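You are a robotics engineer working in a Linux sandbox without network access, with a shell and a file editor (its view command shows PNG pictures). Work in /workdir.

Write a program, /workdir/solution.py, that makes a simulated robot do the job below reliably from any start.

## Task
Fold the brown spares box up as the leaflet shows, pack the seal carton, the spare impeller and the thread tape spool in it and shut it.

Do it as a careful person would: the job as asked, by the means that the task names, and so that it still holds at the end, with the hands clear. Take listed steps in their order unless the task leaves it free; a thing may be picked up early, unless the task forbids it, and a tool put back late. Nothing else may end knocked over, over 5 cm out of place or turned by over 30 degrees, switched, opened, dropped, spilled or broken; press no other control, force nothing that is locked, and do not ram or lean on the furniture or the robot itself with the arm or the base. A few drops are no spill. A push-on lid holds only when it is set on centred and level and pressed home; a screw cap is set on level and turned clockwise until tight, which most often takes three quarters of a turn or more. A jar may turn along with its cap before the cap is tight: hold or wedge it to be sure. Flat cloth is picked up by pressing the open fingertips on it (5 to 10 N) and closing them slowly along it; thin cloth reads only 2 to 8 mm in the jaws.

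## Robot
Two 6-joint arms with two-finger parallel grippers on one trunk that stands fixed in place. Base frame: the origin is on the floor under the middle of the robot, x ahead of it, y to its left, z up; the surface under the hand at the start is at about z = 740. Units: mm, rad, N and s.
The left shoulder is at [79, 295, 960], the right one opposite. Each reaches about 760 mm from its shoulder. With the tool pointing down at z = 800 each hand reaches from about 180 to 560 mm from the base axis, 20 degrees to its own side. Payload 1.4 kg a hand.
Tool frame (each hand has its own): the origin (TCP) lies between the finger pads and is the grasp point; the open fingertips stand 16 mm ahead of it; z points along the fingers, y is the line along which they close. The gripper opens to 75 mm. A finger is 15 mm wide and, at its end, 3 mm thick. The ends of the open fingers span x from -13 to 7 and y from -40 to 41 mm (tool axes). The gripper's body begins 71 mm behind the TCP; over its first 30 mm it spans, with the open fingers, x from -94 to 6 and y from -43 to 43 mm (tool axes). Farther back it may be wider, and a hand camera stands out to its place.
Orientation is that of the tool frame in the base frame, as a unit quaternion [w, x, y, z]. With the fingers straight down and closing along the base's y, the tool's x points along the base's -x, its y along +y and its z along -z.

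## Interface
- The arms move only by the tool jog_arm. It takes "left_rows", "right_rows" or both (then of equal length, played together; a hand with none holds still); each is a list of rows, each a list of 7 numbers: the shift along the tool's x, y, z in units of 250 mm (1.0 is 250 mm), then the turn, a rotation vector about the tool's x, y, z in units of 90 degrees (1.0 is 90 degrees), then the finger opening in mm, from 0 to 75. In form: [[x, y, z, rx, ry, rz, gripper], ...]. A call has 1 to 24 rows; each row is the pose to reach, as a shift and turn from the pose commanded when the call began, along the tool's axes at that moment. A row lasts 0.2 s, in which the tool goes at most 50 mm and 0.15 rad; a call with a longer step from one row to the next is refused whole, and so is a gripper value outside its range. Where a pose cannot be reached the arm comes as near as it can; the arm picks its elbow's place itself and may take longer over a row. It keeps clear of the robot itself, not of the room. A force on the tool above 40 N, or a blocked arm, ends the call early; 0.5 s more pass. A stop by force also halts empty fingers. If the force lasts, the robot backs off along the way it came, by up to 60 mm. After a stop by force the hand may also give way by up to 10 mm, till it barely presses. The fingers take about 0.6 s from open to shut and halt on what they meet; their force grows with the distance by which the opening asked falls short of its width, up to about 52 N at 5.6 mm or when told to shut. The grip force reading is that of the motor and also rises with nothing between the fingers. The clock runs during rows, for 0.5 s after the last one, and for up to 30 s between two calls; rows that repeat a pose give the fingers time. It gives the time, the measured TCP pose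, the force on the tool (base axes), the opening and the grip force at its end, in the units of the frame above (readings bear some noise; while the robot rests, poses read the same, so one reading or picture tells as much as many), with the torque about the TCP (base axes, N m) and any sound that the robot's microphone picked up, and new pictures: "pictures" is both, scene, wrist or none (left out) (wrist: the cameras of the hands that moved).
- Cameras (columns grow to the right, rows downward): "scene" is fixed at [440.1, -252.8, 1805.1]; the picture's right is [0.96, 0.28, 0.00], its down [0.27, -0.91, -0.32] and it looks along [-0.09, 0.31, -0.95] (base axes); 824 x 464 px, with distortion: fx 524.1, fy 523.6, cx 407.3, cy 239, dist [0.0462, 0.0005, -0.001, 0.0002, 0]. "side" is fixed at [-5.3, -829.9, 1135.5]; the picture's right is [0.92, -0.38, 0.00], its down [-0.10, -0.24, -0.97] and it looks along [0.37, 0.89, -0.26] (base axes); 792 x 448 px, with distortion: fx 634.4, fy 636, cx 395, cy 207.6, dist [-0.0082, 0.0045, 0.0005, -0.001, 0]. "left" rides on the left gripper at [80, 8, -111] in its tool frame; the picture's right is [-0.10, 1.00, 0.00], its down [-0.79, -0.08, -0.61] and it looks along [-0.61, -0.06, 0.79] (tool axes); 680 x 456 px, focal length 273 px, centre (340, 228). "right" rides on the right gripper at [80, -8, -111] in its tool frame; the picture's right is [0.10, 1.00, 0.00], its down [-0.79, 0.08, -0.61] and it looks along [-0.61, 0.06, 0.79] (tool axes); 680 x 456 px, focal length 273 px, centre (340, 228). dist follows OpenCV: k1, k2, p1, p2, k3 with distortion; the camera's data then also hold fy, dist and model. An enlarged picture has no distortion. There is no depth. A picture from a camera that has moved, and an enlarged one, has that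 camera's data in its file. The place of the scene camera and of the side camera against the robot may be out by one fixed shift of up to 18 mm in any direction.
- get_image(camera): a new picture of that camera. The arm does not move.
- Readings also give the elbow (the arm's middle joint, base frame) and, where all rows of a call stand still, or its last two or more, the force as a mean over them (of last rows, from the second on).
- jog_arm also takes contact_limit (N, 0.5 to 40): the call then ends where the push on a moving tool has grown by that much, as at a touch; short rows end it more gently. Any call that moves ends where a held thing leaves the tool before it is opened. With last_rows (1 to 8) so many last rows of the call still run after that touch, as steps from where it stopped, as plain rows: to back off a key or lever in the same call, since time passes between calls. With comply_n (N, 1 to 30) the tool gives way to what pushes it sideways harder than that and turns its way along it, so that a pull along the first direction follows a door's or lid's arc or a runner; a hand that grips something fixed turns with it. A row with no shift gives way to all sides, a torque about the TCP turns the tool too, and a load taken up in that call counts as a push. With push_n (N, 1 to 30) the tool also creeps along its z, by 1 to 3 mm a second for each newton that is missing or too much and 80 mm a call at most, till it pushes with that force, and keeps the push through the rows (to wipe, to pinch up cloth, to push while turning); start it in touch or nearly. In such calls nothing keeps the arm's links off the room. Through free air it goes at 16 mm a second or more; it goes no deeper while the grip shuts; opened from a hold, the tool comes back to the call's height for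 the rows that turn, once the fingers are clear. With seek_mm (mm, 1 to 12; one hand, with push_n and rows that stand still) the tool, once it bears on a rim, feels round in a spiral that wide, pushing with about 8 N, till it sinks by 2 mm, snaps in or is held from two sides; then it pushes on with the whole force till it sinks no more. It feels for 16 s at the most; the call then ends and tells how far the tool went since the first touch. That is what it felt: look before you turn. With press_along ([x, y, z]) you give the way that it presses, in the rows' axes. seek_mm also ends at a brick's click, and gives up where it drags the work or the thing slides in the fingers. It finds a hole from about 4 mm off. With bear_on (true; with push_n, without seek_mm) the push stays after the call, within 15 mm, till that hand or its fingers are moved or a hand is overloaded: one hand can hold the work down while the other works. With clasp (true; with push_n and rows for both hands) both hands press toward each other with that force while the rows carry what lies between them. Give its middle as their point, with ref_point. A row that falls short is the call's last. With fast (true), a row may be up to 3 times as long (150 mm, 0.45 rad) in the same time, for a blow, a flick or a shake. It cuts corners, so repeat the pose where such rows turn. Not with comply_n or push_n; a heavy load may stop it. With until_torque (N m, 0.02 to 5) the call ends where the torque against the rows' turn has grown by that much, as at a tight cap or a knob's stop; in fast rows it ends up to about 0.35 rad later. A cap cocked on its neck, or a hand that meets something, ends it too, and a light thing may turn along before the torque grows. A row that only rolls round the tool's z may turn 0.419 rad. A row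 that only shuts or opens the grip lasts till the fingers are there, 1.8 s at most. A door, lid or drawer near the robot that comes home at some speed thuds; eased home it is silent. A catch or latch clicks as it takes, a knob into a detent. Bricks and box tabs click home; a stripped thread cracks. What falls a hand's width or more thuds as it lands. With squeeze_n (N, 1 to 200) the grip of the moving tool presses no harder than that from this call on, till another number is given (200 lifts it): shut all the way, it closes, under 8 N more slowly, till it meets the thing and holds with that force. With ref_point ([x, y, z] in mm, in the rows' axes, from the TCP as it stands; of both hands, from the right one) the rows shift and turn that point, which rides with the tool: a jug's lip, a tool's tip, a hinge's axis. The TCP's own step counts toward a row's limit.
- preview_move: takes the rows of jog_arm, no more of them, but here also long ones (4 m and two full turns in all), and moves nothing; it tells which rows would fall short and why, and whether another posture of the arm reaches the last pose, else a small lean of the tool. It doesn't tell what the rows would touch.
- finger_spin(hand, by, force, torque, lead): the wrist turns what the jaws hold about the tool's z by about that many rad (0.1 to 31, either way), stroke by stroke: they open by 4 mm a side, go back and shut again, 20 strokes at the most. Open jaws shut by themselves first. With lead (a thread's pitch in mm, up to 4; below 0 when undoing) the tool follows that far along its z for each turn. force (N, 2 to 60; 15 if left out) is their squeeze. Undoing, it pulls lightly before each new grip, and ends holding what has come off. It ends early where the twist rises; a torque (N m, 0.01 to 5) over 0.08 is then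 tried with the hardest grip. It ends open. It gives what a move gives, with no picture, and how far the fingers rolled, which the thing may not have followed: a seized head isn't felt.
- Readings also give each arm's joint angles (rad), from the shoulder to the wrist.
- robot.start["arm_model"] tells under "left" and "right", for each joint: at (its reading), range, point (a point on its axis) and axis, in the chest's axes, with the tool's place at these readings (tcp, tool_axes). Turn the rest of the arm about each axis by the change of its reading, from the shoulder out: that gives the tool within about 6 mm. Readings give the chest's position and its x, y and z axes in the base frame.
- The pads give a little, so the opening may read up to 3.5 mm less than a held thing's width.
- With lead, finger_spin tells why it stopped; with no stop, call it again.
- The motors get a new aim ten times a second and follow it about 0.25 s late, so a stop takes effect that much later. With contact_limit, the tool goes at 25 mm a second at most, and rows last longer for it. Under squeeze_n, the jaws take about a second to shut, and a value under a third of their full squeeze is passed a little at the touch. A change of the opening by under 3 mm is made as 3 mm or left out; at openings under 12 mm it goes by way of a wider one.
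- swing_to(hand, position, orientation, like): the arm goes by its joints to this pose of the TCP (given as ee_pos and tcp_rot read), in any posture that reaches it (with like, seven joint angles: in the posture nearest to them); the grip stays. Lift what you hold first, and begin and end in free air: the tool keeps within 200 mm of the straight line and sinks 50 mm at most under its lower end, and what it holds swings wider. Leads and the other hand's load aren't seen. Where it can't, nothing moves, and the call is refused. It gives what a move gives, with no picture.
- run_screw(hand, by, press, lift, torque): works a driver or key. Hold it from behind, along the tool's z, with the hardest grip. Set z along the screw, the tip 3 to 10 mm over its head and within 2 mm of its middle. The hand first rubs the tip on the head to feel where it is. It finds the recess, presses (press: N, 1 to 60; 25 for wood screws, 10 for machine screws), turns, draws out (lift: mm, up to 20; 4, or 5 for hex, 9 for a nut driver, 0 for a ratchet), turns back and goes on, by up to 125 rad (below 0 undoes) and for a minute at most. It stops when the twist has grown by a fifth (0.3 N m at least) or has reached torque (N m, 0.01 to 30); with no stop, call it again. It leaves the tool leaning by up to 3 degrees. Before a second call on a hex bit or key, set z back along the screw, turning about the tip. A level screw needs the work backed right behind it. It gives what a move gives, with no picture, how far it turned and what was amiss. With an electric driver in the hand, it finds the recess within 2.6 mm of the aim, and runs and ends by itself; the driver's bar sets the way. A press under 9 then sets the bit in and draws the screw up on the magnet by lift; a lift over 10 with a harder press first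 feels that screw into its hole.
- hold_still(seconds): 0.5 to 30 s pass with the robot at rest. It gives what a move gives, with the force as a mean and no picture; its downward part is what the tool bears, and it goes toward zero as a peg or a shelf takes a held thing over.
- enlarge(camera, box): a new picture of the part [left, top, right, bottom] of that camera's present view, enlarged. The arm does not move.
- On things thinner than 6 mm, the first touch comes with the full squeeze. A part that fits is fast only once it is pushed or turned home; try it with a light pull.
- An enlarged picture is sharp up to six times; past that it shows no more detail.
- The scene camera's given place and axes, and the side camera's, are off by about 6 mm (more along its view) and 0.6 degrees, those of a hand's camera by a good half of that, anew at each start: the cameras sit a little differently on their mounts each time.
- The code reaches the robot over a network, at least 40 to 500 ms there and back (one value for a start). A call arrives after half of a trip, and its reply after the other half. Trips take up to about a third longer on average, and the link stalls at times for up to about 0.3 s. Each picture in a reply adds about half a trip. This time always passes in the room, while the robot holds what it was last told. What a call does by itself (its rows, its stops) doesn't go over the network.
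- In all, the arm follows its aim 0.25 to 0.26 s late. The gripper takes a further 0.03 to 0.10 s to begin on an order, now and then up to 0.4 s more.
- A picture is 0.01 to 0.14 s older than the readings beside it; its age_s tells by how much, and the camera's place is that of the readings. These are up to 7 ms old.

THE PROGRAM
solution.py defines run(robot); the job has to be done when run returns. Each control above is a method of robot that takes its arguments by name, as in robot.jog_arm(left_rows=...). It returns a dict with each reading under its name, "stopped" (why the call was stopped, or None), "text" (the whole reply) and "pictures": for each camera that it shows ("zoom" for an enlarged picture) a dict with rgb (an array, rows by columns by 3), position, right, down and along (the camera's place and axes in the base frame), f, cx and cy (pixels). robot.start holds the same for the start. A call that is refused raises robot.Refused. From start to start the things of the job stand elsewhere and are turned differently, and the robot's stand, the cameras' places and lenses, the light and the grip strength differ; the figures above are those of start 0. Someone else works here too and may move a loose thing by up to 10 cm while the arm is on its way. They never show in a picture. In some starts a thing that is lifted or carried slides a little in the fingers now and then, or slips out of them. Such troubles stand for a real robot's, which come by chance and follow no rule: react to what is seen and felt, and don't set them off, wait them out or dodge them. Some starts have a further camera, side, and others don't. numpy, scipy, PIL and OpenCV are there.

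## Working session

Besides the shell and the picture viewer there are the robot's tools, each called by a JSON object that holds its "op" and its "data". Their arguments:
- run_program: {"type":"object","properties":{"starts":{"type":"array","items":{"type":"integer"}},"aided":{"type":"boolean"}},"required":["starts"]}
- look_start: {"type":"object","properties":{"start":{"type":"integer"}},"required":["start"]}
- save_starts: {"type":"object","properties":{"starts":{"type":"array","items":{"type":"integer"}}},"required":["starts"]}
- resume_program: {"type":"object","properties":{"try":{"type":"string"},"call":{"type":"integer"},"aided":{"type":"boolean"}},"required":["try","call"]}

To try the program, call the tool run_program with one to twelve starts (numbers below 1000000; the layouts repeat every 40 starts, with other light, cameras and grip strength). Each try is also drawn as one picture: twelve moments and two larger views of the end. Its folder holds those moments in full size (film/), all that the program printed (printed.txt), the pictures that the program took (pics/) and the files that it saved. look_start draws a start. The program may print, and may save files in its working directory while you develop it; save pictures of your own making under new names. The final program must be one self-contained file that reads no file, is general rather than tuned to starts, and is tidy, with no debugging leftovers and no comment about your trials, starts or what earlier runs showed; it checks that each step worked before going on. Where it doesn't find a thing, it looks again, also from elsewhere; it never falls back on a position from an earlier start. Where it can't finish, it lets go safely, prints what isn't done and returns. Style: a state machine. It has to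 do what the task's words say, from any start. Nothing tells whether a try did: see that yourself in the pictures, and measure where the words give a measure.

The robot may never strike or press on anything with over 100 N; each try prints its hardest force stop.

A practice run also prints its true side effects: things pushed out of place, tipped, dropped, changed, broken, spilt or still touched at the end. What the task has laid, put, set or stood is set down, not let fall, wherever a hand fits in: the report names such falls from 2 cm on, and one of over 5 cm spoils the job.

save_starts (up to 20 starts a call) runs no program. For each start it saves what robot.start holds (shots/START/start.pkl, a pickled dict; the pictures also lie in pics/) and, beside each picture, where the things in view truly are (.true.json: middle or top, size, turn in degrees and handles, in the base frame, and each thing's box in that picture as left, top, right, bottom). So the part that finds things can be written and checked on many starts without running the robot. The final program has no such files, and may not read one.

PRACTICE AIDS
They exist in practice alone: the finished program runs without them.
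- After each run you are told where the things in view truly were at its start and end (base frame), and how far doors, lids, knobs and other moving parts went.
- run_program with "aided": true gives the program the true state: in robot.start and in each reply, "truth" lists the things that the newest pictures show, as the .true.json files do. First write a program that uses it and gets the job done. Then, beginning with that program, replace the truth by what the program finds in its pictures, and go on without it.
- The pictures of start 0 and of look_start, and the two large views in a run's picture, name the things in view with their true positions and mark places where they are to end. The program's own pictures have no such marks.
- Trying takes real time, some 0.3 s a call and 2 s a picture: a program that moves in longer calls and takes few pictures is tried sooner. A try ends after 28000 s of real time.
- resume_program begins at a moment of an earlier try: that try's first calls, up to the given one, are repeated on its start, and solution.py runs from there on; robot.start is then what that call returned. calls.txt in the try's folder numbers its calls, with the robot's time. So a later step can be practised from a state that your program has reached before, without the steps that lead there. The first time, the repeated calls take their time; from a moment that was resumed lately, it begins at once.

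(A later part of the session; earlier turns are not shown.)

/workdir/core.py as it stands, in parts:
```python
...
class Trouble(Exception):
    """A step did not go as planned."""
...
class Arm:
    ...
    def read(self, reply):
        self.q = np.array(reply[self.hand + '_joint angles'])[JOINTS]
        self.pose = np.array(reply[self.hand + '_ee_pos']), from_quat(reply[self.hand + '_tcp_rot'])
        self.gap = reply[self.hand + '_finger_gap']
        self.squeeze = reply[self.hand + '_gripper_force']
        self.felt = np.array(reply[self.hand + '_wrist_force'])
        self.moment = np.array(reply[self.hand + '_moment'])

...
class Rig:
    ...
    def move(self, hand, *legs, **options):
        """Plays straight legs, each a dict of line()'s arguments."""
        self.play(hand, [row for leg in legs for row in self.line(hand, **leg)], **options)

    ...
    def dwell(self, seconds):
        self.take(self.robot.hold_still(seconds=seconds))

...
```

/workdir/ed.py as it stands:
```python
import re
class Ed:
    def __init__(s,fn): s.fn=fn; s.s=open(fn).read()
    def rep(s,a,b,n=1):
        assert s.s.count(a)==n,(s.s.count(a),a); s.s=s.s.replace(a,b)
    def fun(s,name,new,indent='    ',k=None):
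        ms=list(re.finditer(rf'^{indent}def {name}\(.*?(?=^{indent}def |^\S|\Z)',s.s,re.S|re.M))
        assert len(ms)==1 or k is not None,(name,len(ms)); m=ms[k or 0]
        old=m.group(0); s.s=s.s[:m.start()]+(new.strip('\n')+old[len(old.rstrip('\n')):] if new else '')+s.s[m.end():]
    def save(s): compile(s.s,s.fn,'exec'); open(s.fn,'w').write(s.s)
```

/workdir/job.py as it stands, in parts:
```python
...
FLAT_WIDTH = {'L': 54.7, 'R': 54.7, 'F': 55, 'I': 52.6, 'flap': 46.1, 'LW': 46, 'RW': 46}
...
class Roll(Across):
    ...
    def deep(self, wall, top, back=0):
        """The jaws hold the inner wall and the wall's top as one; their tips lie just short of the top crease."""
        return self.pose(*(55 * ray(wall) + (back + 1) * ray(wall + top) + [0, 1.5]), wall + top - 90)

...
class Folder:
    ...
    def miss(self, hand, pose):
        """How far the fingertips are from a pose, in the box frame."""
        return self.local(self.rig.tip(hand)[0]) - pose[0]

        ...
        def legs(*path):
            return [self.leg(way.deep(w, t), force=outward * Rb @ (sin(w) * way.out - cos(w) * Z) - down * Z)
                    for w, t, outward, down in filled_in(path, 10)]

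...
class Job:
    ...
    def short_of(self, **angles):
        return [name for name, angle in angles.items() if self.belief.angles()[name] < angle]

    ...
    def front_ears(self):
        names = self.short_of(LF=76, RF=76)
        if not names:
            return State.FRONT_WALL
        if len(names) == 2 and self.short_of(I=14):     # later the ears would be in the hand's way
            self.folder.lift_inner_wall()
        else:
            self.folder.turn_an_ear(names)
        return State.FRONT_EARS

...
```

View /workdir/m.png

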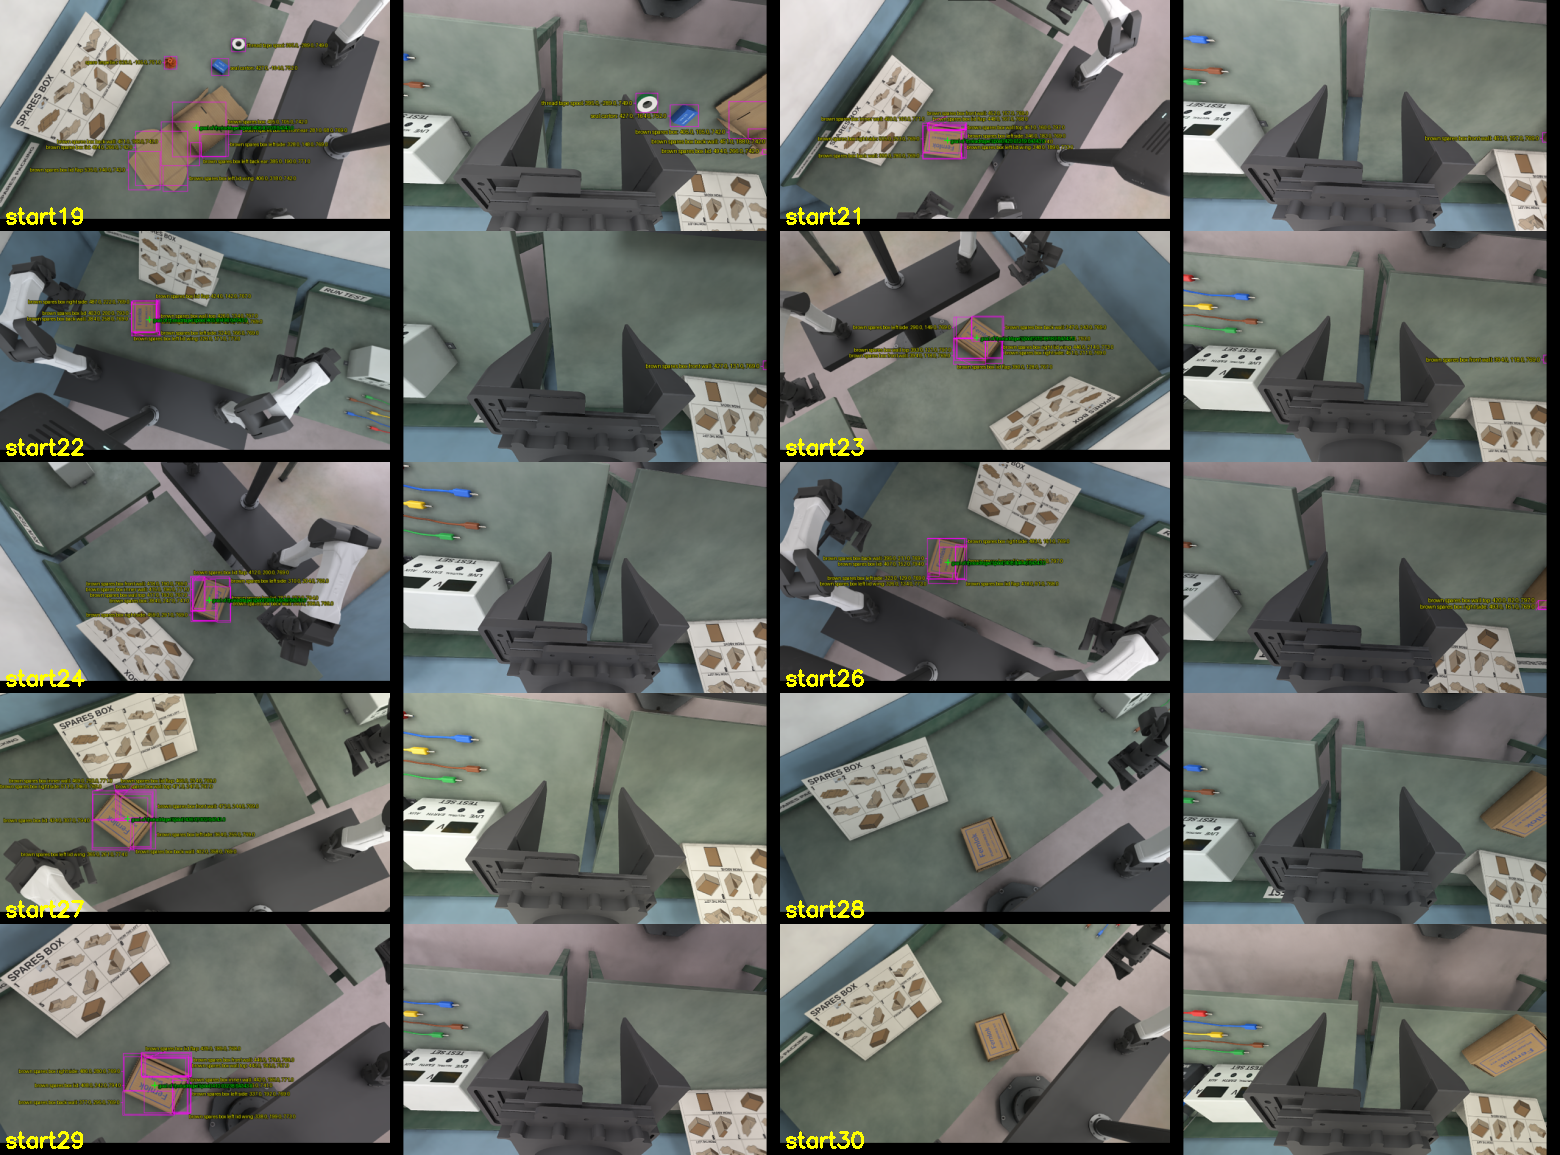

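```bash
cd /workdir && sed -n 62,100p runs/098_start22/log.txt | cut -c1-230; echo ...; tail -8 runs/098_start28/log.txt | cut -c1-200; tail -8 runs/098_start30/log.txt | cut -c1-200; sed -n '/    def raise_wall/,/    def grasp_wall/p' job.py; sed -n '/^class Across/,/^class Grasp/p' job.py
```

```text
plan right ('F', 1, 10, 0) ('hold', 150, 210, -15)
  # 349 stopped in row 5 (right hand): the held thing left the tool; the commanded pose is now the measured one
 rise {'RF': 90.1, 'B': 3.5, 'F': 90.5, 'I': 10.3, 'LF': 90.1} [348, 72] 22.0 tilt 4 746.0 [ -1.4 -62.6  95.6] F[-2.7 -6.1  0.6] g2.0/58.2 hold 12.1
 risen 0 {} [348, 72] 22.0 tilt 4 746.0 [ -1.9 -62.8  95.7] F[-1.3 -4.8  1.7] g2.0/58.3 hold 11.0
 seen {'F': '49+-1.0', 'I': '19+-1.7'} fit 1.00 {'B': -0.1, 'F': 50.5, 'I': 19.6, 'LF': 88.5} [348, 72] 22.0
 deep 0 -1.42 [-1.8  1.9 -0.9] {'RF': 88.3, 'F': 55.6, 'T': 2.7, 'I': 3.0} [348, 72] 22.0 [  -1.8 -101.    44.1] F[ 0.7 -0.6  2.6] g2.6/58.4 hold 11.7
 top {'RF': 91.1, 'F': 90.5, 'T': 24.9, 'LF': 91.3} [349, 72] 22.0 [  2.4 -79.6  55. ] F[-3.9  6.2 20.8] g4.1/58.1 hold 10.1
 again 0 {'RF': 148.2, 'B': 1.3, 'F': 109.2, 'T': 10.5, 'I': -0.1, 'L': 60.9, 'LF': 148.2} [349, 72] 22.0 tilt 1 743.0 [  0.9 -58.1  56.5] F[-0.5 -1.   2. ] g2.7/58.1 hold 10.7
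  (look048 right 0.00)
 seen {'F': '42+-3.5', 'T': '47+-4.2', 'I': '11+-4.4'} fit 0.75 {'B': -0.0, 'F': 62.7, 'T': 12.0, 'I': 13.1, 'LF': 88.9} [349, 72] 22.0
  (look049 right 0.00)
While rolling the front wall over the ears: the box does not look as expected.
== RECOVER call 385 t=932 box (342,79,26)
  (look050 scene 0.85)
  (look052 right 0.77)
== FRONT_WALL call 400 t=974 box (339,80,24)
plan right ('F', 1, 10, 0) ('hold', 150, 90, 36)
 deep 0 0.3 [-0.9 -0.5 -0.1] {'RF': 89.0, 'F': 61.7, 'T': 6.9, 'I': 1.4} [349, 72] 22.0 [ -0.9 -96.6  50. ] F[-1.4  0.3  0.2] g2.4/58.0 hold 9.4
 top {'F': 17.4, 'T': 98.8, 'I': 6.8} [349, 72] 22.0 [  -0.3 -123.9   25.9] F[-0.3 -1.2  4.8] g2.2/57.6 hold 10.7
 again 0.87 {'RF': 98.6, 'F': 91.2, 'T': 30.8, 'I': 0.1, 'L': 71.9, 'LF': 98.4} [349, 72] 22.0 [ -0.9 -69.1  61.8] F[-0.8 -4.1  4.6] g2.2/58.0 hold 11.2
 seen {'F': '47+-1.3', 'T': '50+-3.5', 'I': '14+-3.2'} fit 1.00 {'RF': 89.1, 'F': 45.7, 'T': 55.7, 'I': 8.8, 'LF': 88.9} [349, 72] 22.0
 up 1.0 [-0.8 -0.1  0.2] {'RF': 110.3, 'B': 2.6, 'F': 93.5, 'T': 49.0, 'L': 74.9, 'LF': 109.8} [349, 72] 22.0 tilt 3 745.0 [ -0.8 -39.4  73.3] F[-0.3 -4.3  0.6] g75.0/0.0 hold 10.4
 roll [-0.4  6.6 53.2] {'RF': 120.5, 'B': 0.0, 'I': 35.1, 'L': 80.8, 'LF': 119.8} [349, 72] 22.0 [ -0.4 -44.4  63.3] F[-3.9 -3.2 24.5] g37.6/0.0 hold 8.5
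 clamp {'R': 82.5, 'RF': 121.8, 'T': 63.5, 'I': 19.5, 'LF': 121.7} [349, 72] 22.0 [  2.6 -45.7  62.4] F[-3.  -0.6 17.2] g12.6/3.4 hold 9.0
  # 450 stopped in row 4 (right hand): the arm was blocked (hand on something outside); the commanded pose is now the measured one
While rolling the front wall over the ears: a move was stopped: stopped in row 4 (right hand): the arm was blocked (hand on something outside); the commanded pose is now the measured one.
== RECOVER call 450 t=1084 box (340,83,24)
  (look058 left 0.75)
== FRONT_WALL call 467 t=1128 box (339,82,24)
slide left ('R', 1, 15) [340.  20.] 24.18
 seen {} fit 0.98 {'R': 87.1, 'RF': 88.2, 'F': 48.1, 'T': 58.1, 'I': 14.8, 'L': 86.8, 'LF': 88.4} [347, 12] 22.0
plan right ('F', 1, 0, 0) ('hold', 150, 240, -15)
 up 1.19 [-1.8 -1.2  1.5] {'B': 2.1, 'F': 90.5, 'T': 57.1, 'LF': 92.3} [347, 12] 22.0 tilt 2 744.0 [ -1.8 -40.5  73.6] F[ 2.  -6.2  1.7] g75.0/2.0 hold 13.6
 roll [ 0.5 -3.5  4.5] {'R': 90.3, 'B': -0.0, 'T': 98.1, 'I': 52.3, 'L': 90.3, 'LF': 91.0} [347, 12] 22.0 [  0.5 -54.5  13.5] F[0. 0. 5.] g35.5/1.9 hold 11.8
  # 500 stopped in row 12 (right hand): the held thing left the tool; the commanded pose is now the measured one
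 clamp {'R': 89.2, 'T': 69.7, 'I': 108.7, 'LF': 89.6} [347, 13] 22.0 [  1.2 -64.5   9.7] F[-0.4 -0.2  0.5] g11.6/0.1 hold 10.5
  # 509 heard: click, click
 drag 12 -26.0 {'T': 80.0, 'I': 100.4, 'L': 88.8} [347, 12] 22.0 [  0.1 -65.7  17.5] F[-2.3 -0.7 24.3] g8.8/19.9 hold 11.2
 seen {'F': '89+-0.8', 'T': '81+-1.1', 'I': '98+-1.1'} fit 0.97 {'F': 89.6, 'I': 99.3} [347, 12] 22.0
...
 lid [90. 74. 25. 44.] [-1.7  4.7 -3.8] {'lid': 80.1, 'flap': 94.7} [406, 28] -14.0 [ -1.7 -37.7  72.6] F[-1.   0.8  0.7] g44.0/0.2
 lid [90. 76.  5. 58.] [-1.2  5.3 -2.1] {} [405, 23] -14.0 [ -1.2 -46.1  78.2] F[ 2.1 -0.8  0.5] g58.0/1.1
 lid [90. 93.  0. 60.] [-1.4  3.2  1.7] {'B': 90.3, 'L': 89.6, 'lid': 92.4, 'flap': 87.9} [405, 23] -14.0 [ -1.4 -52.1  57.5] F[-0.  -0.2  2.2] g60.8/0.2
 pressed {'B': 89.2, 'lid': 93.9, 'flap': 86.2} [405, 23] -14.0 [ -0.7 -52.4  58. ] F[-1.7  0.1 11.7] g60.8/0.0
  (look111 left 0.90)
 seen {'B': '98+-1.0', 'lid': '94+-3.0', 'flap': '86+-3.0'} fit 0.90 {'B': 87.8, 'LB': 89.5} [405, 23] -14.0
== SHUT call 1051 t=2033 box (405,11,-374)
The box is folded, packed and shut.
 lid [89.  74.  40.  30.2] [-4.6  0.1 -8.2] {'B': 88.5, 'lid': 81.4, 'flap': 103.1} [456, -11] -31.0 [-29.6 -33.1  68.9] F[-1.6  1.   0.4] g29.6/1.7
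 lid [90. 74. 25. 44.] [-4.   5.5 -4.1] {'B': 86.6, 'lid': 79.6, 'flap': 94.7} [452, -17] -30.0 [-29.  -37.   72.3] F[ 2.1 -1.3  1.4] g44.3/0.1
 lid [90. 76.  5. 58.] [-2.2  3.  -3.1] {'lid': 80.5} [449, -21] -29.0 [-27.2 -48.4  77.1] F[ 2.4 -0.3  1.3] g58.5/0.4
 lid [90. 93.  0. 60.] [-2.   2.5  2.4] {'B': 89.6, 'lid': 92.0, 'flap': 88.2} [449, -21] -29.0 [-27.  -52.8  58.2] F[-0.3 -0.1  2.1] g58.5/0.0
 pressed {'lid': 94.1, 'flap': 86.0} [450, -21] -29.0 [-26.8 -52.8  56.9] F[-1.3 -0.   9.8] g58.3/0.0
 seen {'B': '98+-1.3', 'lid': '94+-3.0', 'flap': '86+-3.0'} fit 0.91 {'B': 87.8} [450, -21] -29.0
== SHUT call 1072 t=2212 box (449,-23,-28)
The box is folded, packed and shut.
    def raise_wall(self, hand, way):
        rig, radius, inward = self.rig, self.scoop(hand, way.inner), self.belief.box()[0] @ Y
        if not self.has_card(hand):
            raise Trouble('the inner wall is not between the fingers')
        rig.move(hand, *[self.leg(way.by_inner_wall(*k[:2], radius), force=k[2] * inward - k[3] * Z) for k in filled_in(way.RISE, 5)])
        self.note(' rise', hand=hand, truth=True)
        extra = self.insist(hand, way.by_inner_wall(*way.RISE[-1, :2], radius), Y)
        rig.dwell(7)
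        self.note(' risen', extra, hand=hand, truth=True)
        rig.move(hand, dict(force=0 * Z, rows=3), *[self.leg(way.by_inner_wall(wall, 20, radius)) for wall in between(85, way.RAISED, 6)])
        rig.move(hand, dict(grip=30, rows=4), self.leg(way.by_inner_wall(way.RAISED, 20, 72), step=12),
                 self.leg(way.deep(way.RAISED, way.FLAT, 80), grip=75, rows=3))
        self.belief.expect(1.5, T=2)
        self.measure(hand, 5, F=way.RAISED, I=26)

    def break_top(self, hand, way):
        """With the jaws nearly in line with the wall, their depth does not hang on how the creases stand."""
        rig, wall, Rb = self.rig, np.clip(self.belief.angles()['F'], 45, 58), self.belief.box()[0]
        self.approach(hand, way.deep(wall, way.FLAT, 80), 75)
        pose, deeper = way.deep(wall, way.FLAT), 0
        for count in range(4):      # the closing jaws may ride up on the bent inner wall
            rig.move(hand, dict(grip=30 if count else 75, rows=3), self.leg(way.deep(wall, way.FLAT, -deeper), step=10))
            rig.settle(hand)
            rig.move(hand, dict(grip=4, rows=8), dict(rows=2), dict(grip=0), dict(rows=2))
            short = -self.miss(hand, pose) @ pose[1][:, 2]
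            self.note(' deep', deeper, short, self.miss(hand, pose), hand=hand, truth=True)
            if -2.5 < short < 1.4:
                break
            deeper = np.clip(deeper + .7 * short, -2, 4)

        def legs(*path):
            return [self.leg(way.deep(w, t), force=outward * Rb @ (sin(w) * way.out - cos(w) * Z) - down * Z)
                    for w, t, outward, down in filled_in(path, 10)]

        broken, steep = (way.LOW, way.TOP, 6, 0), (*way.AGAIN, -3, 3)
        rig.move(hand, *legs((wall, way.FLAT, 2, 0), ((wall + way.LOW) / 2, 55, 6, 0), broken))
        rig.dwell(10)
        self.note(' top', hand=hand, truth=True)
        rig.move(hand, *legs(broken, (60, 60, -3, 1.5), steep))     # a push on a wall that leans far out would tip the box
        extra = self.insist(hand, way.deep(*way.AGAIN), Y)
        rig.dwell(9)
        self.note(' again', extra, hand=hand, truth=True)
        rig.move(hand, *legs(steep, (way.RAISED, 55, 0, 0)), dict(grip=36, rows=4), self.leg(way.deep(way.RAISED, 60, 80)),
                 dict(grip=75, rows=2))
        self.measure(hand, 5, F=way.RAISED, T=52, I=15)

    def tuck(self, hand, way):
        """Rolls the inner wall over and squeezes it against the front wall until its tabs click into their slots."""
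        rig, self.rig.clicks = self.rig, 0
        self.approach(hand, way.behind(self.belief.angles()['F'], 10, 60), 75)
        wall, inward = self.belief.angles()['F'], self.belief.box()[0] @ Y
        rig.move(hand, self.leg(way.behind(wall, 10), step=10))
        rig.settle(hand, 2)
        rig.move(hand, self.leg(way.behind(wall), step=4), *[
            self.leg(way.behind(a), force=min(1 + (a - wall) / 10, way.TUCK[0, 3]) * inward) for a in between(wall, 90, 5)])
        stiff = 1 + self.insist(hand, way.behind(90), Y) / way.TUCK[0, 3]
        self.note(' up', stiff, self.miss(hand, way.behind(90)), hand=hand, truth=True)
        for stage in zip(way.TUCK, way.TUCK[1:]):
            rig.move(hand, *[self.leg(way.astride(*k[:3]), grip=k[2], force=stiff * (k[3] * inward - k[4] * Z)) for k in filled_in(stage, 6)])
        self.note(' roll', self.miss(hand, way.astride(*way.TUCK[-1, :3])), hand=hand, truth=True)
        self.clamp(hand, way)

    def clamp(self, hand, way):
        """Squeezes the inner wall over its slots. The jaws then take a light hold; pressed down, they slip and drag the tabs in."""
        rig = self.rig
        rig.move(hand, self.leg(way.astride(9, 0, 12), grip=12, force=0 * Z, rows=10), dict(rows=2))
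        self.note(' clamp', hand=hand, truth=True)
        for squeeze in (12, 18):
            if rig.clicks:
                break
            rig.move(hand, dict(grip=15, rows=3), self.leg(way.astride(16, 0, 12), rows=3), squeeze_n=200)
            rig.move(hand, dict(grip=0, rows=7), squeeze_n=squeeze)
            for push in (16, 22, 26, 29, 32):
                if not rig.clicks:
                    rig.move(hand, dict(force=-push * Z), dict(rows=4))
            self.note(' drag', squeeze, rig.arms[hand].force[2], hand=hand, truth=True)
            rig.move(hand, dict(force=0 * Z))
        rig.move(hand, self.leg(way.pose(-3.5, 12, 0), grip=40 if rig.clicks else 75, rows=5), self.leg(way.pose(-3.5, 80, 0), step=10),
                 dict(grip=75, rows=2), squeeze_n=200)
        self.measure(hand, 1 if rig.clicks else 8, way.outcomes[-5:], **way.LOCKED)

    def roll(self):
        hand, way, hold = self.prepare([Roll(side, lean) for side in (1, -1) for lean in (0, 10)], holds(100, 150))
        self.rig.park(hand)
        self.hold(other(hand), hold)
        if self.belief.angles()['T'] < 35 and self.belief.angles()['F'] < 12:
            self.raise_wall(hand, way)
        if self.belief.angles()['T'] < 35 and self.belief.angles()['F'] > 12:
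            self.break_top(hand, way)
        if self.belief.angles()['T'] > 35 and self.belief.angles()['F'] < 75:
            self.tuck(hand, way)
        if self.belief.angles()['F'] > 75 and not self.rig.clicks:
            self.approach(hand, way.pose(-3.5, 80, 0), 75)
            self.rig.move(hand, self.leg(way.pose(-3.5, 9, 0), grip=36, step=10))
            self.clamp(hand, way)
        self.let_go(other(hand), hold)

    def grasp_wall(self, hand, way):
class Across(Way):
    """The jaws across the crease of a panel that lies flat: x runs outward from the crease, w up."""

    SCOOP = -25     # the tilt with which the outer finger gets under a lifted edge

    def __init__(self, name, side, lean, along=0):
        _, point, out, _ = PANELS[name]
        self.name, self.width, self.out = name, FLAT_WIDTH[name], np.array([*out, 0.])
        self.axis = np.cross(self.out, Z)
        self.origin = np.array([*point, 6 * abs(sin(lean))]) + along * self.axis
        self.R = upright(side * self.axis, lean)
        self.outer = np.sign(self.R[:, 1] @ self.out)
        self.cost, self.touches = 0.3 * abs(lean), (name,)
        self.rests = Way.rests + [(self.origin + x * self.out + s * self.axis)[:2] for x in (0, self.width + 8) for s in (-40, 40)]
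        self.outcomes = [{name: angle} for angle in (0, 20, 42, 65, 88)]
        self.label = (name, side, lean, along)

    def pose(self, x, w, tilt, y=0):
        """The point that lies y outward of the middle between the tips is at (x, w); the hand tilts inward."""
        R = turn(self.axis, rad(tilt)) @ self.R
        return self.origin + x * self.out + w * Z - y * self.outer * R[:, 1], R

    def polar(self, radius, angle):
        """The shut fingers lie along the panel."""
        return self.pose(radius * cos(angle), CARD / 2 + radius * sin(angle), angle - 90)

    def scoop_keys(self):
        return [(self.pose(self.width + 14, 40, self.SCOOP, 16), 32), (self.pose(self.width - 8, 6, self.SCOOP, 16), 32)]


class Pinch(Across):
    """The inner finger holds the crease down while the outer one takes the edge up."""

    TILT = 44

    def keys(self):
        return [(self.pose(20, 30, -4), 75), (self.pose(20, 0, -4), 75), (self.pose(0, 3, Pinch.TILT, -26), 52),
                (self.pose(5, 45, 5, -37), 75)]


class Swing(Across):
    """The fingers take the lifted edge by its faces and turn it past upright."""

    FULL, FLAP, PART = 149, 124, 104

    def __init__(self, name, side, lean, top):
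        super().__init__(name, side, lean)
        self.top, self.cost = top, self.cost + 22 * (top == self.PART)
        self.label += (top,)

    def viewing(self):
        return self.pose(-25, 85, 15)

    def keys(self):
        return [*self.scoop_keys(), *[(self.polar(self.width - 14, angle), 3) for angle in between(90, self.top, 35)],
                (self.polar(self.width + 15, 80), 40), (self.viewing(), 75)]


class Stand(Swing):
    """A pinch and then a swing."""

    def keys(self):
        return Pinch.keys(self) + super().keys()


class Grasp(Way):
```

```bash
cd /workdir && python - <<'EOF'
import glob,re
for fn in sorted(glob.glob('runs/09[2-9]*/log.txt')+glob.glob('runs/08[7-9]*/log.txt')):
    L=open(fn).read().split('\n'); out=[]
    T=0
    for i,l in enumerate(L):
        m=re.search(r"'T': (-?[\d.]+)",l.split('fit')[-1]); T=float(m.group(1)) if m else T
        if l.startswith(' deep'): out.append('d'+'/'.join(l.split()[1:3]))
        if l.startswith(' top'): out.append(f"T{T:.0f} "+re.findall(r'\[[^\]]*\]',l)[-2]+re.findall(r'F\[[^\]]*\]',l)[-1])
    last=[l for l in L if l.startswith(" seen {'B': ") and 'flap' in l]
    print(fn[5:-8],' '.join(out),'|',re.sub(r"[' ]",'',last[-1][6:75]) if last else '')
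EOF
python -c "
from job import *
print(FLAT_WIDTH)"; sed -n '/^class Roll/,/^class Take/p' job.py
```

```text
087_start2 d[/2.1 T67 [  -0.4 -120.4   18.8]F[-0.4 -0.   3. ] | 
087_start3 d[-1.1/-0.3 T99 [  -1.8 -118.9   17.3]F[-2.1 -0.4  3.8] | 
087_start4 d[/0.6 T94 [  -0.2 -120.1   23.1]F[-1.6 -0.1  5.3] | 
087_start5 d[/3.5 T97 [   2.8 -119.1   21.9]F[ 0.5 -0.6  4.3] | {B:100+-1.3,lid:94+-3.0,flap:86+-3.0}fit0.91{B:
087_start6 d[/0.1 T94 [  -0.5 -117.4   23.1]F[-0.2  0.8  5.3] | {B:100+-1.2,lid:94+-3.0,flap:86+-3.0}fit0.89{B:
087_start7 d[/0.7 T96 [   0.7 -118.    20.3]F[-1.1 -1.   3.4] | {B:99+-1.3,lid:94+-3.0,flap:86+-3.0}fit0.91{B:
088_start10 d0/0.6 T95 [   2.2 -118.7   19.3]F[-0.  -1.1  3.4] | {B:89+-1.5,lid:94+-3.0,flap:86+-3.0}fit1.00{B:
088_start11  | 
088_start12 d0/-0.38 T88 [   0.2 -119.5   27.2]F[-0.5  0.5  6.5] | {B:100+-1.3,lid:94+-3.0,flap:86+-3.0}fit0.91{B:
088_start13 d0/-1.27 T85 [   1.  -115.8   28.9]F[1.8 0.  7.8] | {B:89+-1.3,lid:94+-3.0,flap:86+-3.0}fit0.99{}[36
088_start8  | 
088_start9 d0/-0.81 T97 [   2.5 -118.4   19.7]F[-1.7 -1.3  2.9] | {B:99+-1.3,lid:94+-3.0,flap:86+-3.0}fit0.90{RB:
089_start11 d0/-0.12 T96 [   0.3 -119.    19.9]F[ 0.1 -0.7  3. ] | 
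089_start14 d0/-0.98 T85 [   2.3 -114.6   30.4]F[ 0.9 -0.5  6.8] | {B:87+-1.5,lid:94+-3.0,flap:86+-3.0}fit0.87{B:
089_start15 d0/0.7 T94 [   1.7 -119.    22.3]F[-1.2 -1.6  3.4] | 
089_start16  | 
089_start17 d0/-1.54 T98 [   0.4 -119.4   25.2]F[-2.  -0.3  6.3] | 
089_start8 d0/-0.99 T85 [   0.6 -114.7   28.8]F[-0.4 -0.3  7.1] | 
092_start11 d0/1.97 d1.38/-2.65 d-0.48/0.23 T85 [   2.8 -119.    28.6]F[-1.   1.5  7. ] | {B:99+-1.3,lid:94+-3.0,flap:86+-3.0}fit0.91{RB:
092_start15 d0/0.52 T95 [   1.9 -119.3   18.3]F[-0.1 -0.6  3.7] | {B:100+-1.3,lid:94+-3.0,flap:86+-3.0}fit0.92{B:
092_start16 d0/-1.57 T89 [   0.4 -119.2   27.6]F[-0.2  0.2  8.2] | {B:100+-1.3,lid:94+-3.0,flap:86+-3.0}fit0.91{B:
092_start17 d0/-3.03 d-2.0/-0.39 T88 [   0.2 -118.3   27.6]F[-0.8  0.3  7.8] | 
092_start25 d0/-0.9 T92 [  -1.  -118.3   25.4]F[-1.6  0.9  7.2] | {B:96+-0.8,lid:94+-3.0,flap:86+-3.0}fit0.93{B:
092_start8 d0/-0.63 T84 [  -0.3 -114.4   30.1]F[0.9 1.  7.4] | 
096_start23  | 
096_start28  | 
096_start35  | 
096_start59  | 
097_start22  | 
097_start27  | 
097_start35  | 
097_start36  | 
097_start39  | 
098_start19  | 
098_start21 d0/-1.77 T82 [  -1.2 -115.8   28.5]F[-0.8  1.4  5.9] | {B:100+-1.3,lid:94+-3.0,flap:86+-3.0}fit0.88{B:
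098_start22 d0/-1.42 T25 [  2.4 -79.6  55. ]F[-3.9  6.2 20.8] d0/0.3 T99 [  -0.3 -123.9   25.9]F[-0.3 -1.2  4.8] | {B:97+-0.9,lid:94+-3.0,flap:86+-3.0}fit0.91{B:
098_start23 d0/-0.28 T88 [   1.3 -116.8   26. ]F[ 1.2 -0.4  7.7] | {B:99+-1.3,lid:94+-3.0,flap:86+-3.0}fit0.86{}[37
098_start24 d0/-1.87 T88 [   1.7 -118.3   27.3]F[-2.4  1.5  7.7] | {B:87+-1.4,lid:94+-3.0,flap:86+-3.0}fit0.87{B:
098_start26 d0/-0.09 T95 [  -2.  -118.5   21.2]F[-1.  -0.2  4.7] | {B:99+-1.3,lid:94+-3.0,flap:86+-3.0}fit0.88{B:
098_start27 d0/0.42 T94 [  -2.  -119.7   23.3]F[-0.4 -0.6  4. ] | {B:100+-1.3,lid:94+-3.0,flap:86+-3.0}fit0.89{B:
098_start28 d0/0.26 T85 [   1.1 -116.8   29. ]F[-0.4 -0.6  6.8] | {B:98+-1.0,lid:94+-3.0,flap:86+-3.0}fit0.90{B:
098_start29 d0/1.5 d1.05/-1.43 T86 [  -1.6 -117.2   27.7]F[-1.9  1.   7.7] | {B:97+-0.9,lid:94+-3.0,flap:86+-3.0}fit0.99{B:
098_start30 d0/2.23 d1.56/-1.79 T87 [  -1.7 -118.    29.7]F[-2.2  0.9  8.4] | {B:98+-1.3,lid:94+-3.0,flap:86+-3.0}fit0.91{B:
{'L': 54.7, 'R': 54.7, 'F': 55, 'I': 52.6, 'flap': 46.1, 'LW': 46, 'RW': 46}
class Roll(Across):
    """The front wall: it is raised by its inner wall, its top crease is broken, and its inner wall is rolled over."""

    # the wall's angle, that of both top creases together, the push inward and downward
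    RISE = np.array([(0, 65, 0, 0), (15, 58, 5, 1), (35, 45, 5, 2.5), (60, 30, 4, 3), (86, 15, 2.5, 4)])
    # the outer fingertip's height, the hand's tilt, the opening, the push inward and downward
    TUCK = np.array([(48, -40, 75, 3.5, 0), (48, -40, 50, 3, .5), (47, -20, 48, 2, 2), (43, 0, 46, 1, 3), (29, 0, 40, 0, 3.5), (9, 0, 36, 0, 3)])
    RAISED, FLAT, LOW, TOP, AGAIN = 48, 10, 22, 100, (85, 37)      # angles of the wall and of its top while the top crease is broken
    LOCKED = dict(F=89.6, T=81, I=98.4)

    def __init__(self, side, lean):
        super().__init__('F', side, lean)
        self.inner = Across('I', side, lean)
        self.touches = 'F', 'T', 'I', 'LF', 'RF'
        self.outcomes = [dict(zip('FTI', angles)) for angles in (
            (0, 0, 20), (25, 2, 22), (50, 2, 22), (22, 52, 20), (18, 75, 32), (50, 55, 25), (55, 60, 55))] + [self.LOCKED]

    def by_inner_wall(self, wall, bend, radius):
        """The jaws hold the inner wall, their tips so far from its crease."""
        return self.pose(*(55 * ray(wall) + 6.9 * ray(wall + min(bend / 2, 10)) + radius * ray(wall + bend) + [0, 1.5]), wall + bend - 90)

    def deep(self, wall, top, back=0):
        """The jaws hold the inner wall and the wall's top as one; their tips lie just short of the top crease."""
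        return self.pose(*(55 * ray(wall) + (back + 1) * ray(wall + top) + [0, 1.5]), wall + top - 90)

    def behind(self, wall, off=0, back=0):
        """The jaws are wide open, the outer finger lies behind the wall's top."""
        tilt = np.interp(wall, [40, 80], [-25, self.TUCK[0, 1]])
        top = 55.5 * ray(wall) + 1.5 * ray(wall - 90) + [off, 1.5]
        return self.pose(*(top - np.interp(wall, [25, 60], [6, 9]) * ray(max(wall, 90 + tilt)) + back * ray(90 + tilt)), tilt, 37.5)

    def astride(self, height, tilt, gap):
        """The outer finger keeps the wall upright, the inner one bears on the inner wall."""
        return self.pose(2.5 + tilt / 40, height, tilt, gap / 2)

    def keys(self):
        return ([*self.inner.scoop_keys(), (self.by_inner_wall(*self.RISE[-1, :2], 38), 3), (self.deep(self.RAISED, self.FLAT, 80), 75),
                 (self.deep(self.LOW, self.TOP), 3), (self.deep(*self.AGAIN), 3), (self.behind(30, 10, 60), 75), (self.behind(30), 75)]
                + [(self.astride(*k[:3]), k[2]) for k in self.TUCK[[0, 3]]] + [(self.astride(w, 0, 40), 40) for w in (7, 80)])


class Take:
```

```bash
cd /workdir && python - <<'EOF'
from ed import Ed
e=Ed('job.py')
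e.rep("self.short_of(I=14)","self.short_of(I=13)")
e.rep("""            if -2.5 < short < 1.4:
                break
            deeper = np.clip(deeper + .7 * short, -2, 4)
""","""            if -1 < short < 1.5:
                break
            deeper = np.clip(deeper + .6 * (short - .3), -3, 4)
""")
e.rep("""        rig.move(hand, *legs((wall, way.FLAT, 2, 0), ((wall + way.LOW) / 2, 55, 6, 0), broken))
        rig.dwell(10)
""","""        rig.move(hand, *legs((wall, way.FLAT, 2, 0), ((wall + way.LOW) / 2, 55, 6, 0), broken))
        if np.linalg.norm(self.miss(hand, way.deep(way.LOW, way.TOP))) > 25:
            raise Trouble('the top of the front wall does not bend')
        rig.dwell(10)
""")
e.save()
EOF
sed -n 6,22p runs/098_start24/log.txt | cut -c1-200; echo; sed -n 112,132p runs/098_start23/log.txt | cut -c1-250; echo;  sed -n 4,24p runs/098_start23/log.txt | cut -c1-200; echo; sed -n 14,36p runs/098_start28/log.txt | cut -c1-200
```

```text
pinched (1, 0) R -2.5 3 0.85 -0.16 -0.11 0.54 [55.6, 55.4, 54.8, 43.6] {'R': 10.5} [396, 238] -157.0
  (look007 left 0.88)
 seen {'R': '16+-5.3'} fit 0.88 {'R': 9.5} [398, 240] -157.0
 seen {'R': '14+-3.0'} fit 0.96 {} [418, 244] -158.0
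  # 65 stopped in row 3 (left hand): the held thing left the tool; the commanded pose is now the measured one
  # 67 stopped in row 3 (left hand): the held thing left the tool; the commanded pose is now the measured one
 held 9.14 {'L': 1.2, 'R': 12.4} [450, 259] -158.0 [104.5  -2.3  40.7] F[-0.2 -0.6  0.3] g0.0/7.4
  (look011 left 0.00)
 seen {'R': '10+-3.3'} fit 0.95 {} [450, 259] -158.0
While standing the sides up: the left hand cannot reach [361. 221. 762.].
== RECOVER call 89 t=190 box (458,260,-158)
== SIDES call 100 t=215 box (458,255,-159)
plan left ('R', 1, 0, 0, 104) None
  # 109 stopped in row 7 (left hand): the held thing left the tool; the commanded pose is now the measured one
 held 16.47 {'R': 90.9} [463, 264] -158.0 [76.2  1.9 43.9] F[1.4 0.4 5.9] g4.8/9.8
 seen {'R': '58+-2.9'} fit 0.95 {'R': 51.5} [462, 263] -158.0
== SIDES call 119 t=255 box (463,258,-159)

 seen {} fit 0.97 {'L': 88.8} [433, 242] 157.0
plan right ('LW', 1, 25, 0, 149) None
pinched (1, 25) LW -3.5 1 1.0 -0.12 -0.13 0.13 [47.8, 47.5, 44.8, 42.4, 42.1] {'LW': 46.9} [433, 242] 158.0
 seen {'LW': '21+-1.1'} fit 1.00 {'LW': 19.2} [433, 242] 157.0
  settle [ 1.1 -0.5  1. ] -> [0.9 1.  2.2] 6 calls; trim [ 1.9 -9.6 -2.9 -3.1  0.   0. ]
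 seen {'LW': '21+-1.4'} fit 1.00 {} [419, 251] 153.0
  # 677 stopped in row 5 (right hand): the held thing left the tool; the commanded pose is now the measured one
 seen {'LW': '27+-1.4'} fit 1.00 {'LW': 25.8} [398, 260] 151.0
  settle [-0.7 -1.5 -4.4] -> [-2.4 -2.1 -2.5] 6 calls; trim [-1.2  7.3 -1.2  5.6 -1.3 -6.2]
  # 697 right hand out of reach, approached as far as the arm can: row 21 (row 21: the arm would meet the robot's body; short by 3.0 mm and 0.052 rad)
While folding the wings and the flap: a move was stopped: out of reach.
== RECOVER call 697 t=1584 box (392,257,-209)
  # 698 right hand out of reach, approached as far as the arm can: row 1 (row 1: the arm would meet the robot's body; short by 4.0 mm and 0.017 rad)
  # 699 right hand out of reach, approached as far as the arm can: row 1 (row 1: the arm would meet the robot's body; short by 7.0 mm and 0.017 rad)
  # 700 right hand out of reach, approached as far as the arm can: row 1 (row 1: the arm would meet the robot's body; short by 8.0 mm and 0.017 rad)
  # 701 right hand out of reach, approached as far as the arm can: row 1 (row 1: the arm would meet the robot's body; short by 11.0 mm and 0.0 rad)
  # 702 right hand out of reach, approached as far as the arm can: row 1 (row 1: the arm would meet the robot's body; short by 10.0 mm and 0.0 rad)
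  # 703 right hand out of reach, approached as far as the arm can: row 1 (row 1: the arm would meet the robot's body; short by 10.0 mm and 0.017 rad)
  # 704 right hand out of reach, approached as far as the arm can: row 1 (row 1: the arm would meet the robot's body; short by 9.0 mm and 0.017 rad)
  # 705 right hand out of reach, approached as far as the arm can: row 1 (row 1: the arm would meet the robot's body; short by 11.0 mm and 0.035 rad)
  # 706 right hand out of reach, approached as far as the arm can: row 1 (row 1: the arm would meet the robot's body; short by 11.0 mm and 0.017 rad)

pinched (-1, 35) L -4.5 4 0.64 -0.21 -0.24 0.04 [45.6] {} [444, 152] -26.0
 seen {'L': '-0+-1.8'} fit 0.98 {} [449, 150] -25.0
pinched (-1, 35) L -3.5 1 0.64 -0.22 -0.24 0.09 [45.6] {} [448, 150] -25.0
 seen {'L': '0+-1.8'} fit 1.00 {} [452, 149] -25.0
pinched (-1, 35) L -3.5 1 0.86 -0.19 -0.23 -0.01 [47.0, 45.6] {} [450, 149] -25.0
 seen {'L': '-0+-1.9'} fit 0.99 {} [457, 148] -25.0
pinched (-1, 35) L -3.5 1 0.86 -0.24 -0.25 0.03 [47.0, 45.6] {} [455, 148] -25.0
 seen {'L': '-1+-1.9'} fit 0.99 {} [461, 148] -24.0
pinched (-1, 35) L -3.5 1 0.64 -0.23 -0.3 0.23 [45.1] {} [460, 148] -25.0
 seen {'L': '-0+-1.9'} fit 0.99 {} [464, 147] -24.0
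pinched (-1, 35) L -3.5 1 1.0 -0.19 -0.23 0.11 [48.3, 48.3, 44.3] {} [462, 147] -24.0
 seen {'L': '-1+-1.9'} fit 0.99 {} [464, 147] -24.0
While standing the sides up: the edge of panel L does not come up.
== RECOVER call 101 t=159 box (458,145,-24)
== SIDES call 112 t=190 box (459,146,-24)
plan right ('L', -1, 35, 0, 104) None
pinched (-1, 35) L -3.0 2 1.0 -0.08 -0.08 0.08 [53.5, 50.5, 50.5, 50.2, 50.2] {'L': 45.4} [463, 147] -24.0
 seen {'L': '20+-1.9'} fit 0.99 {'L': 20.6} [465, 147] -24.0
 held 14.94 {'L': 101.5, 'R': 1.1} [472, 144] -24.0 [-70.5   3.5  48.1] F[-0.5 -1.2  3.7] g1.9/51.8
 seen {'L': '61+-2.2'} fit 1.00 {'L': 58.3} [471, 145] -24.0
== SIDES call 155 t=283 box (466,141,-24)

 seen {} fit 1.00 {} [427, 89] -149.0
plan left ('L', -1, 35, 0, 149) None
pinched (-1, 35) L -3.5 1 0.98 -0.07 -0.0 0.2 [54.0, 51.2, 43.2] {'L': 0.1} [429, 90] -149.0
 seen {'L': '-1+-1.7'} fit 1.00 {} [422, 84] -148.0
pinched (-1, 35) L -3.5 1 0.97 -0.13 -0.16 0.33 [51.6, 51.2, 44.4] {} [423, 86] -148.0
 seen {'L': '-1+-1.8'} fit 1.00 {} [418, 82] -147.0
pinched (-1, 35) L -3.5 2 0.96 0.35 -0.32 0.19 [50.4, 50.4, 45.6] {} [421, 84] -148.0
 seen {'L': '-1+-1.8'} fit 1.00 {} [418, 82] -147.0
pinched (-1, 35) L -3.5 2 0.96 0.23 -0.36 0.16 [50.8, 50.4, 45.2] {'R': 49.8} [420, 83] -147.0
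 seen {'L': '-1+-1.8'} fit 1.00 {} [416, 80] -147.0
pinched (-1, 35) L -3.0 2 0.97 -0.23 -0.25 0.36 [54.4, 54.4, 43.2] {} [417, 81] -147.0
 seen {'L': '-1+-1.8'} fit 1.00 {} [410, 75] -145.0
pinched (-1, 35) L -3.0 2 0.96 0.07 0.05 0.28 [55.2, 54.8, 44.8] {} [411, 76] -146.0
 seen {'L': '-1+-1.8'} fit 1.00 {} [406, 71] -145.0
While standing the sides up: the edge of panel L does not come up.
== RECOVER call 178 t=344 box (399,64,-145)
== SIDES call 189 t=371 box (398,64,-145)
plan left ('L', -1, 25, 0, 149) None
pinched (-1, 25) L -3.0 3 1.0 0.16 -0.09 0.24 [49.2, 48.8, 44.0] {} [407, 72] -145.0
 seen {'L': '-1+-1.8'} fit 1.00 {} [406, 70] -145.0
pinched (-1, 25) L -3.0 2 1.0 -0.11 -0.04 0.3 [54.8, 52.0, 44.8] {} [408, 71] -145.0
 seen {'L': '-0+-1.8'} fit 1.00 {} [404, 68] -144.0
pinched (-1, 25) L -3.5 2 1.0 0.23 -0.29 0.41 [46.4] {} [405, 69] -144.0
```

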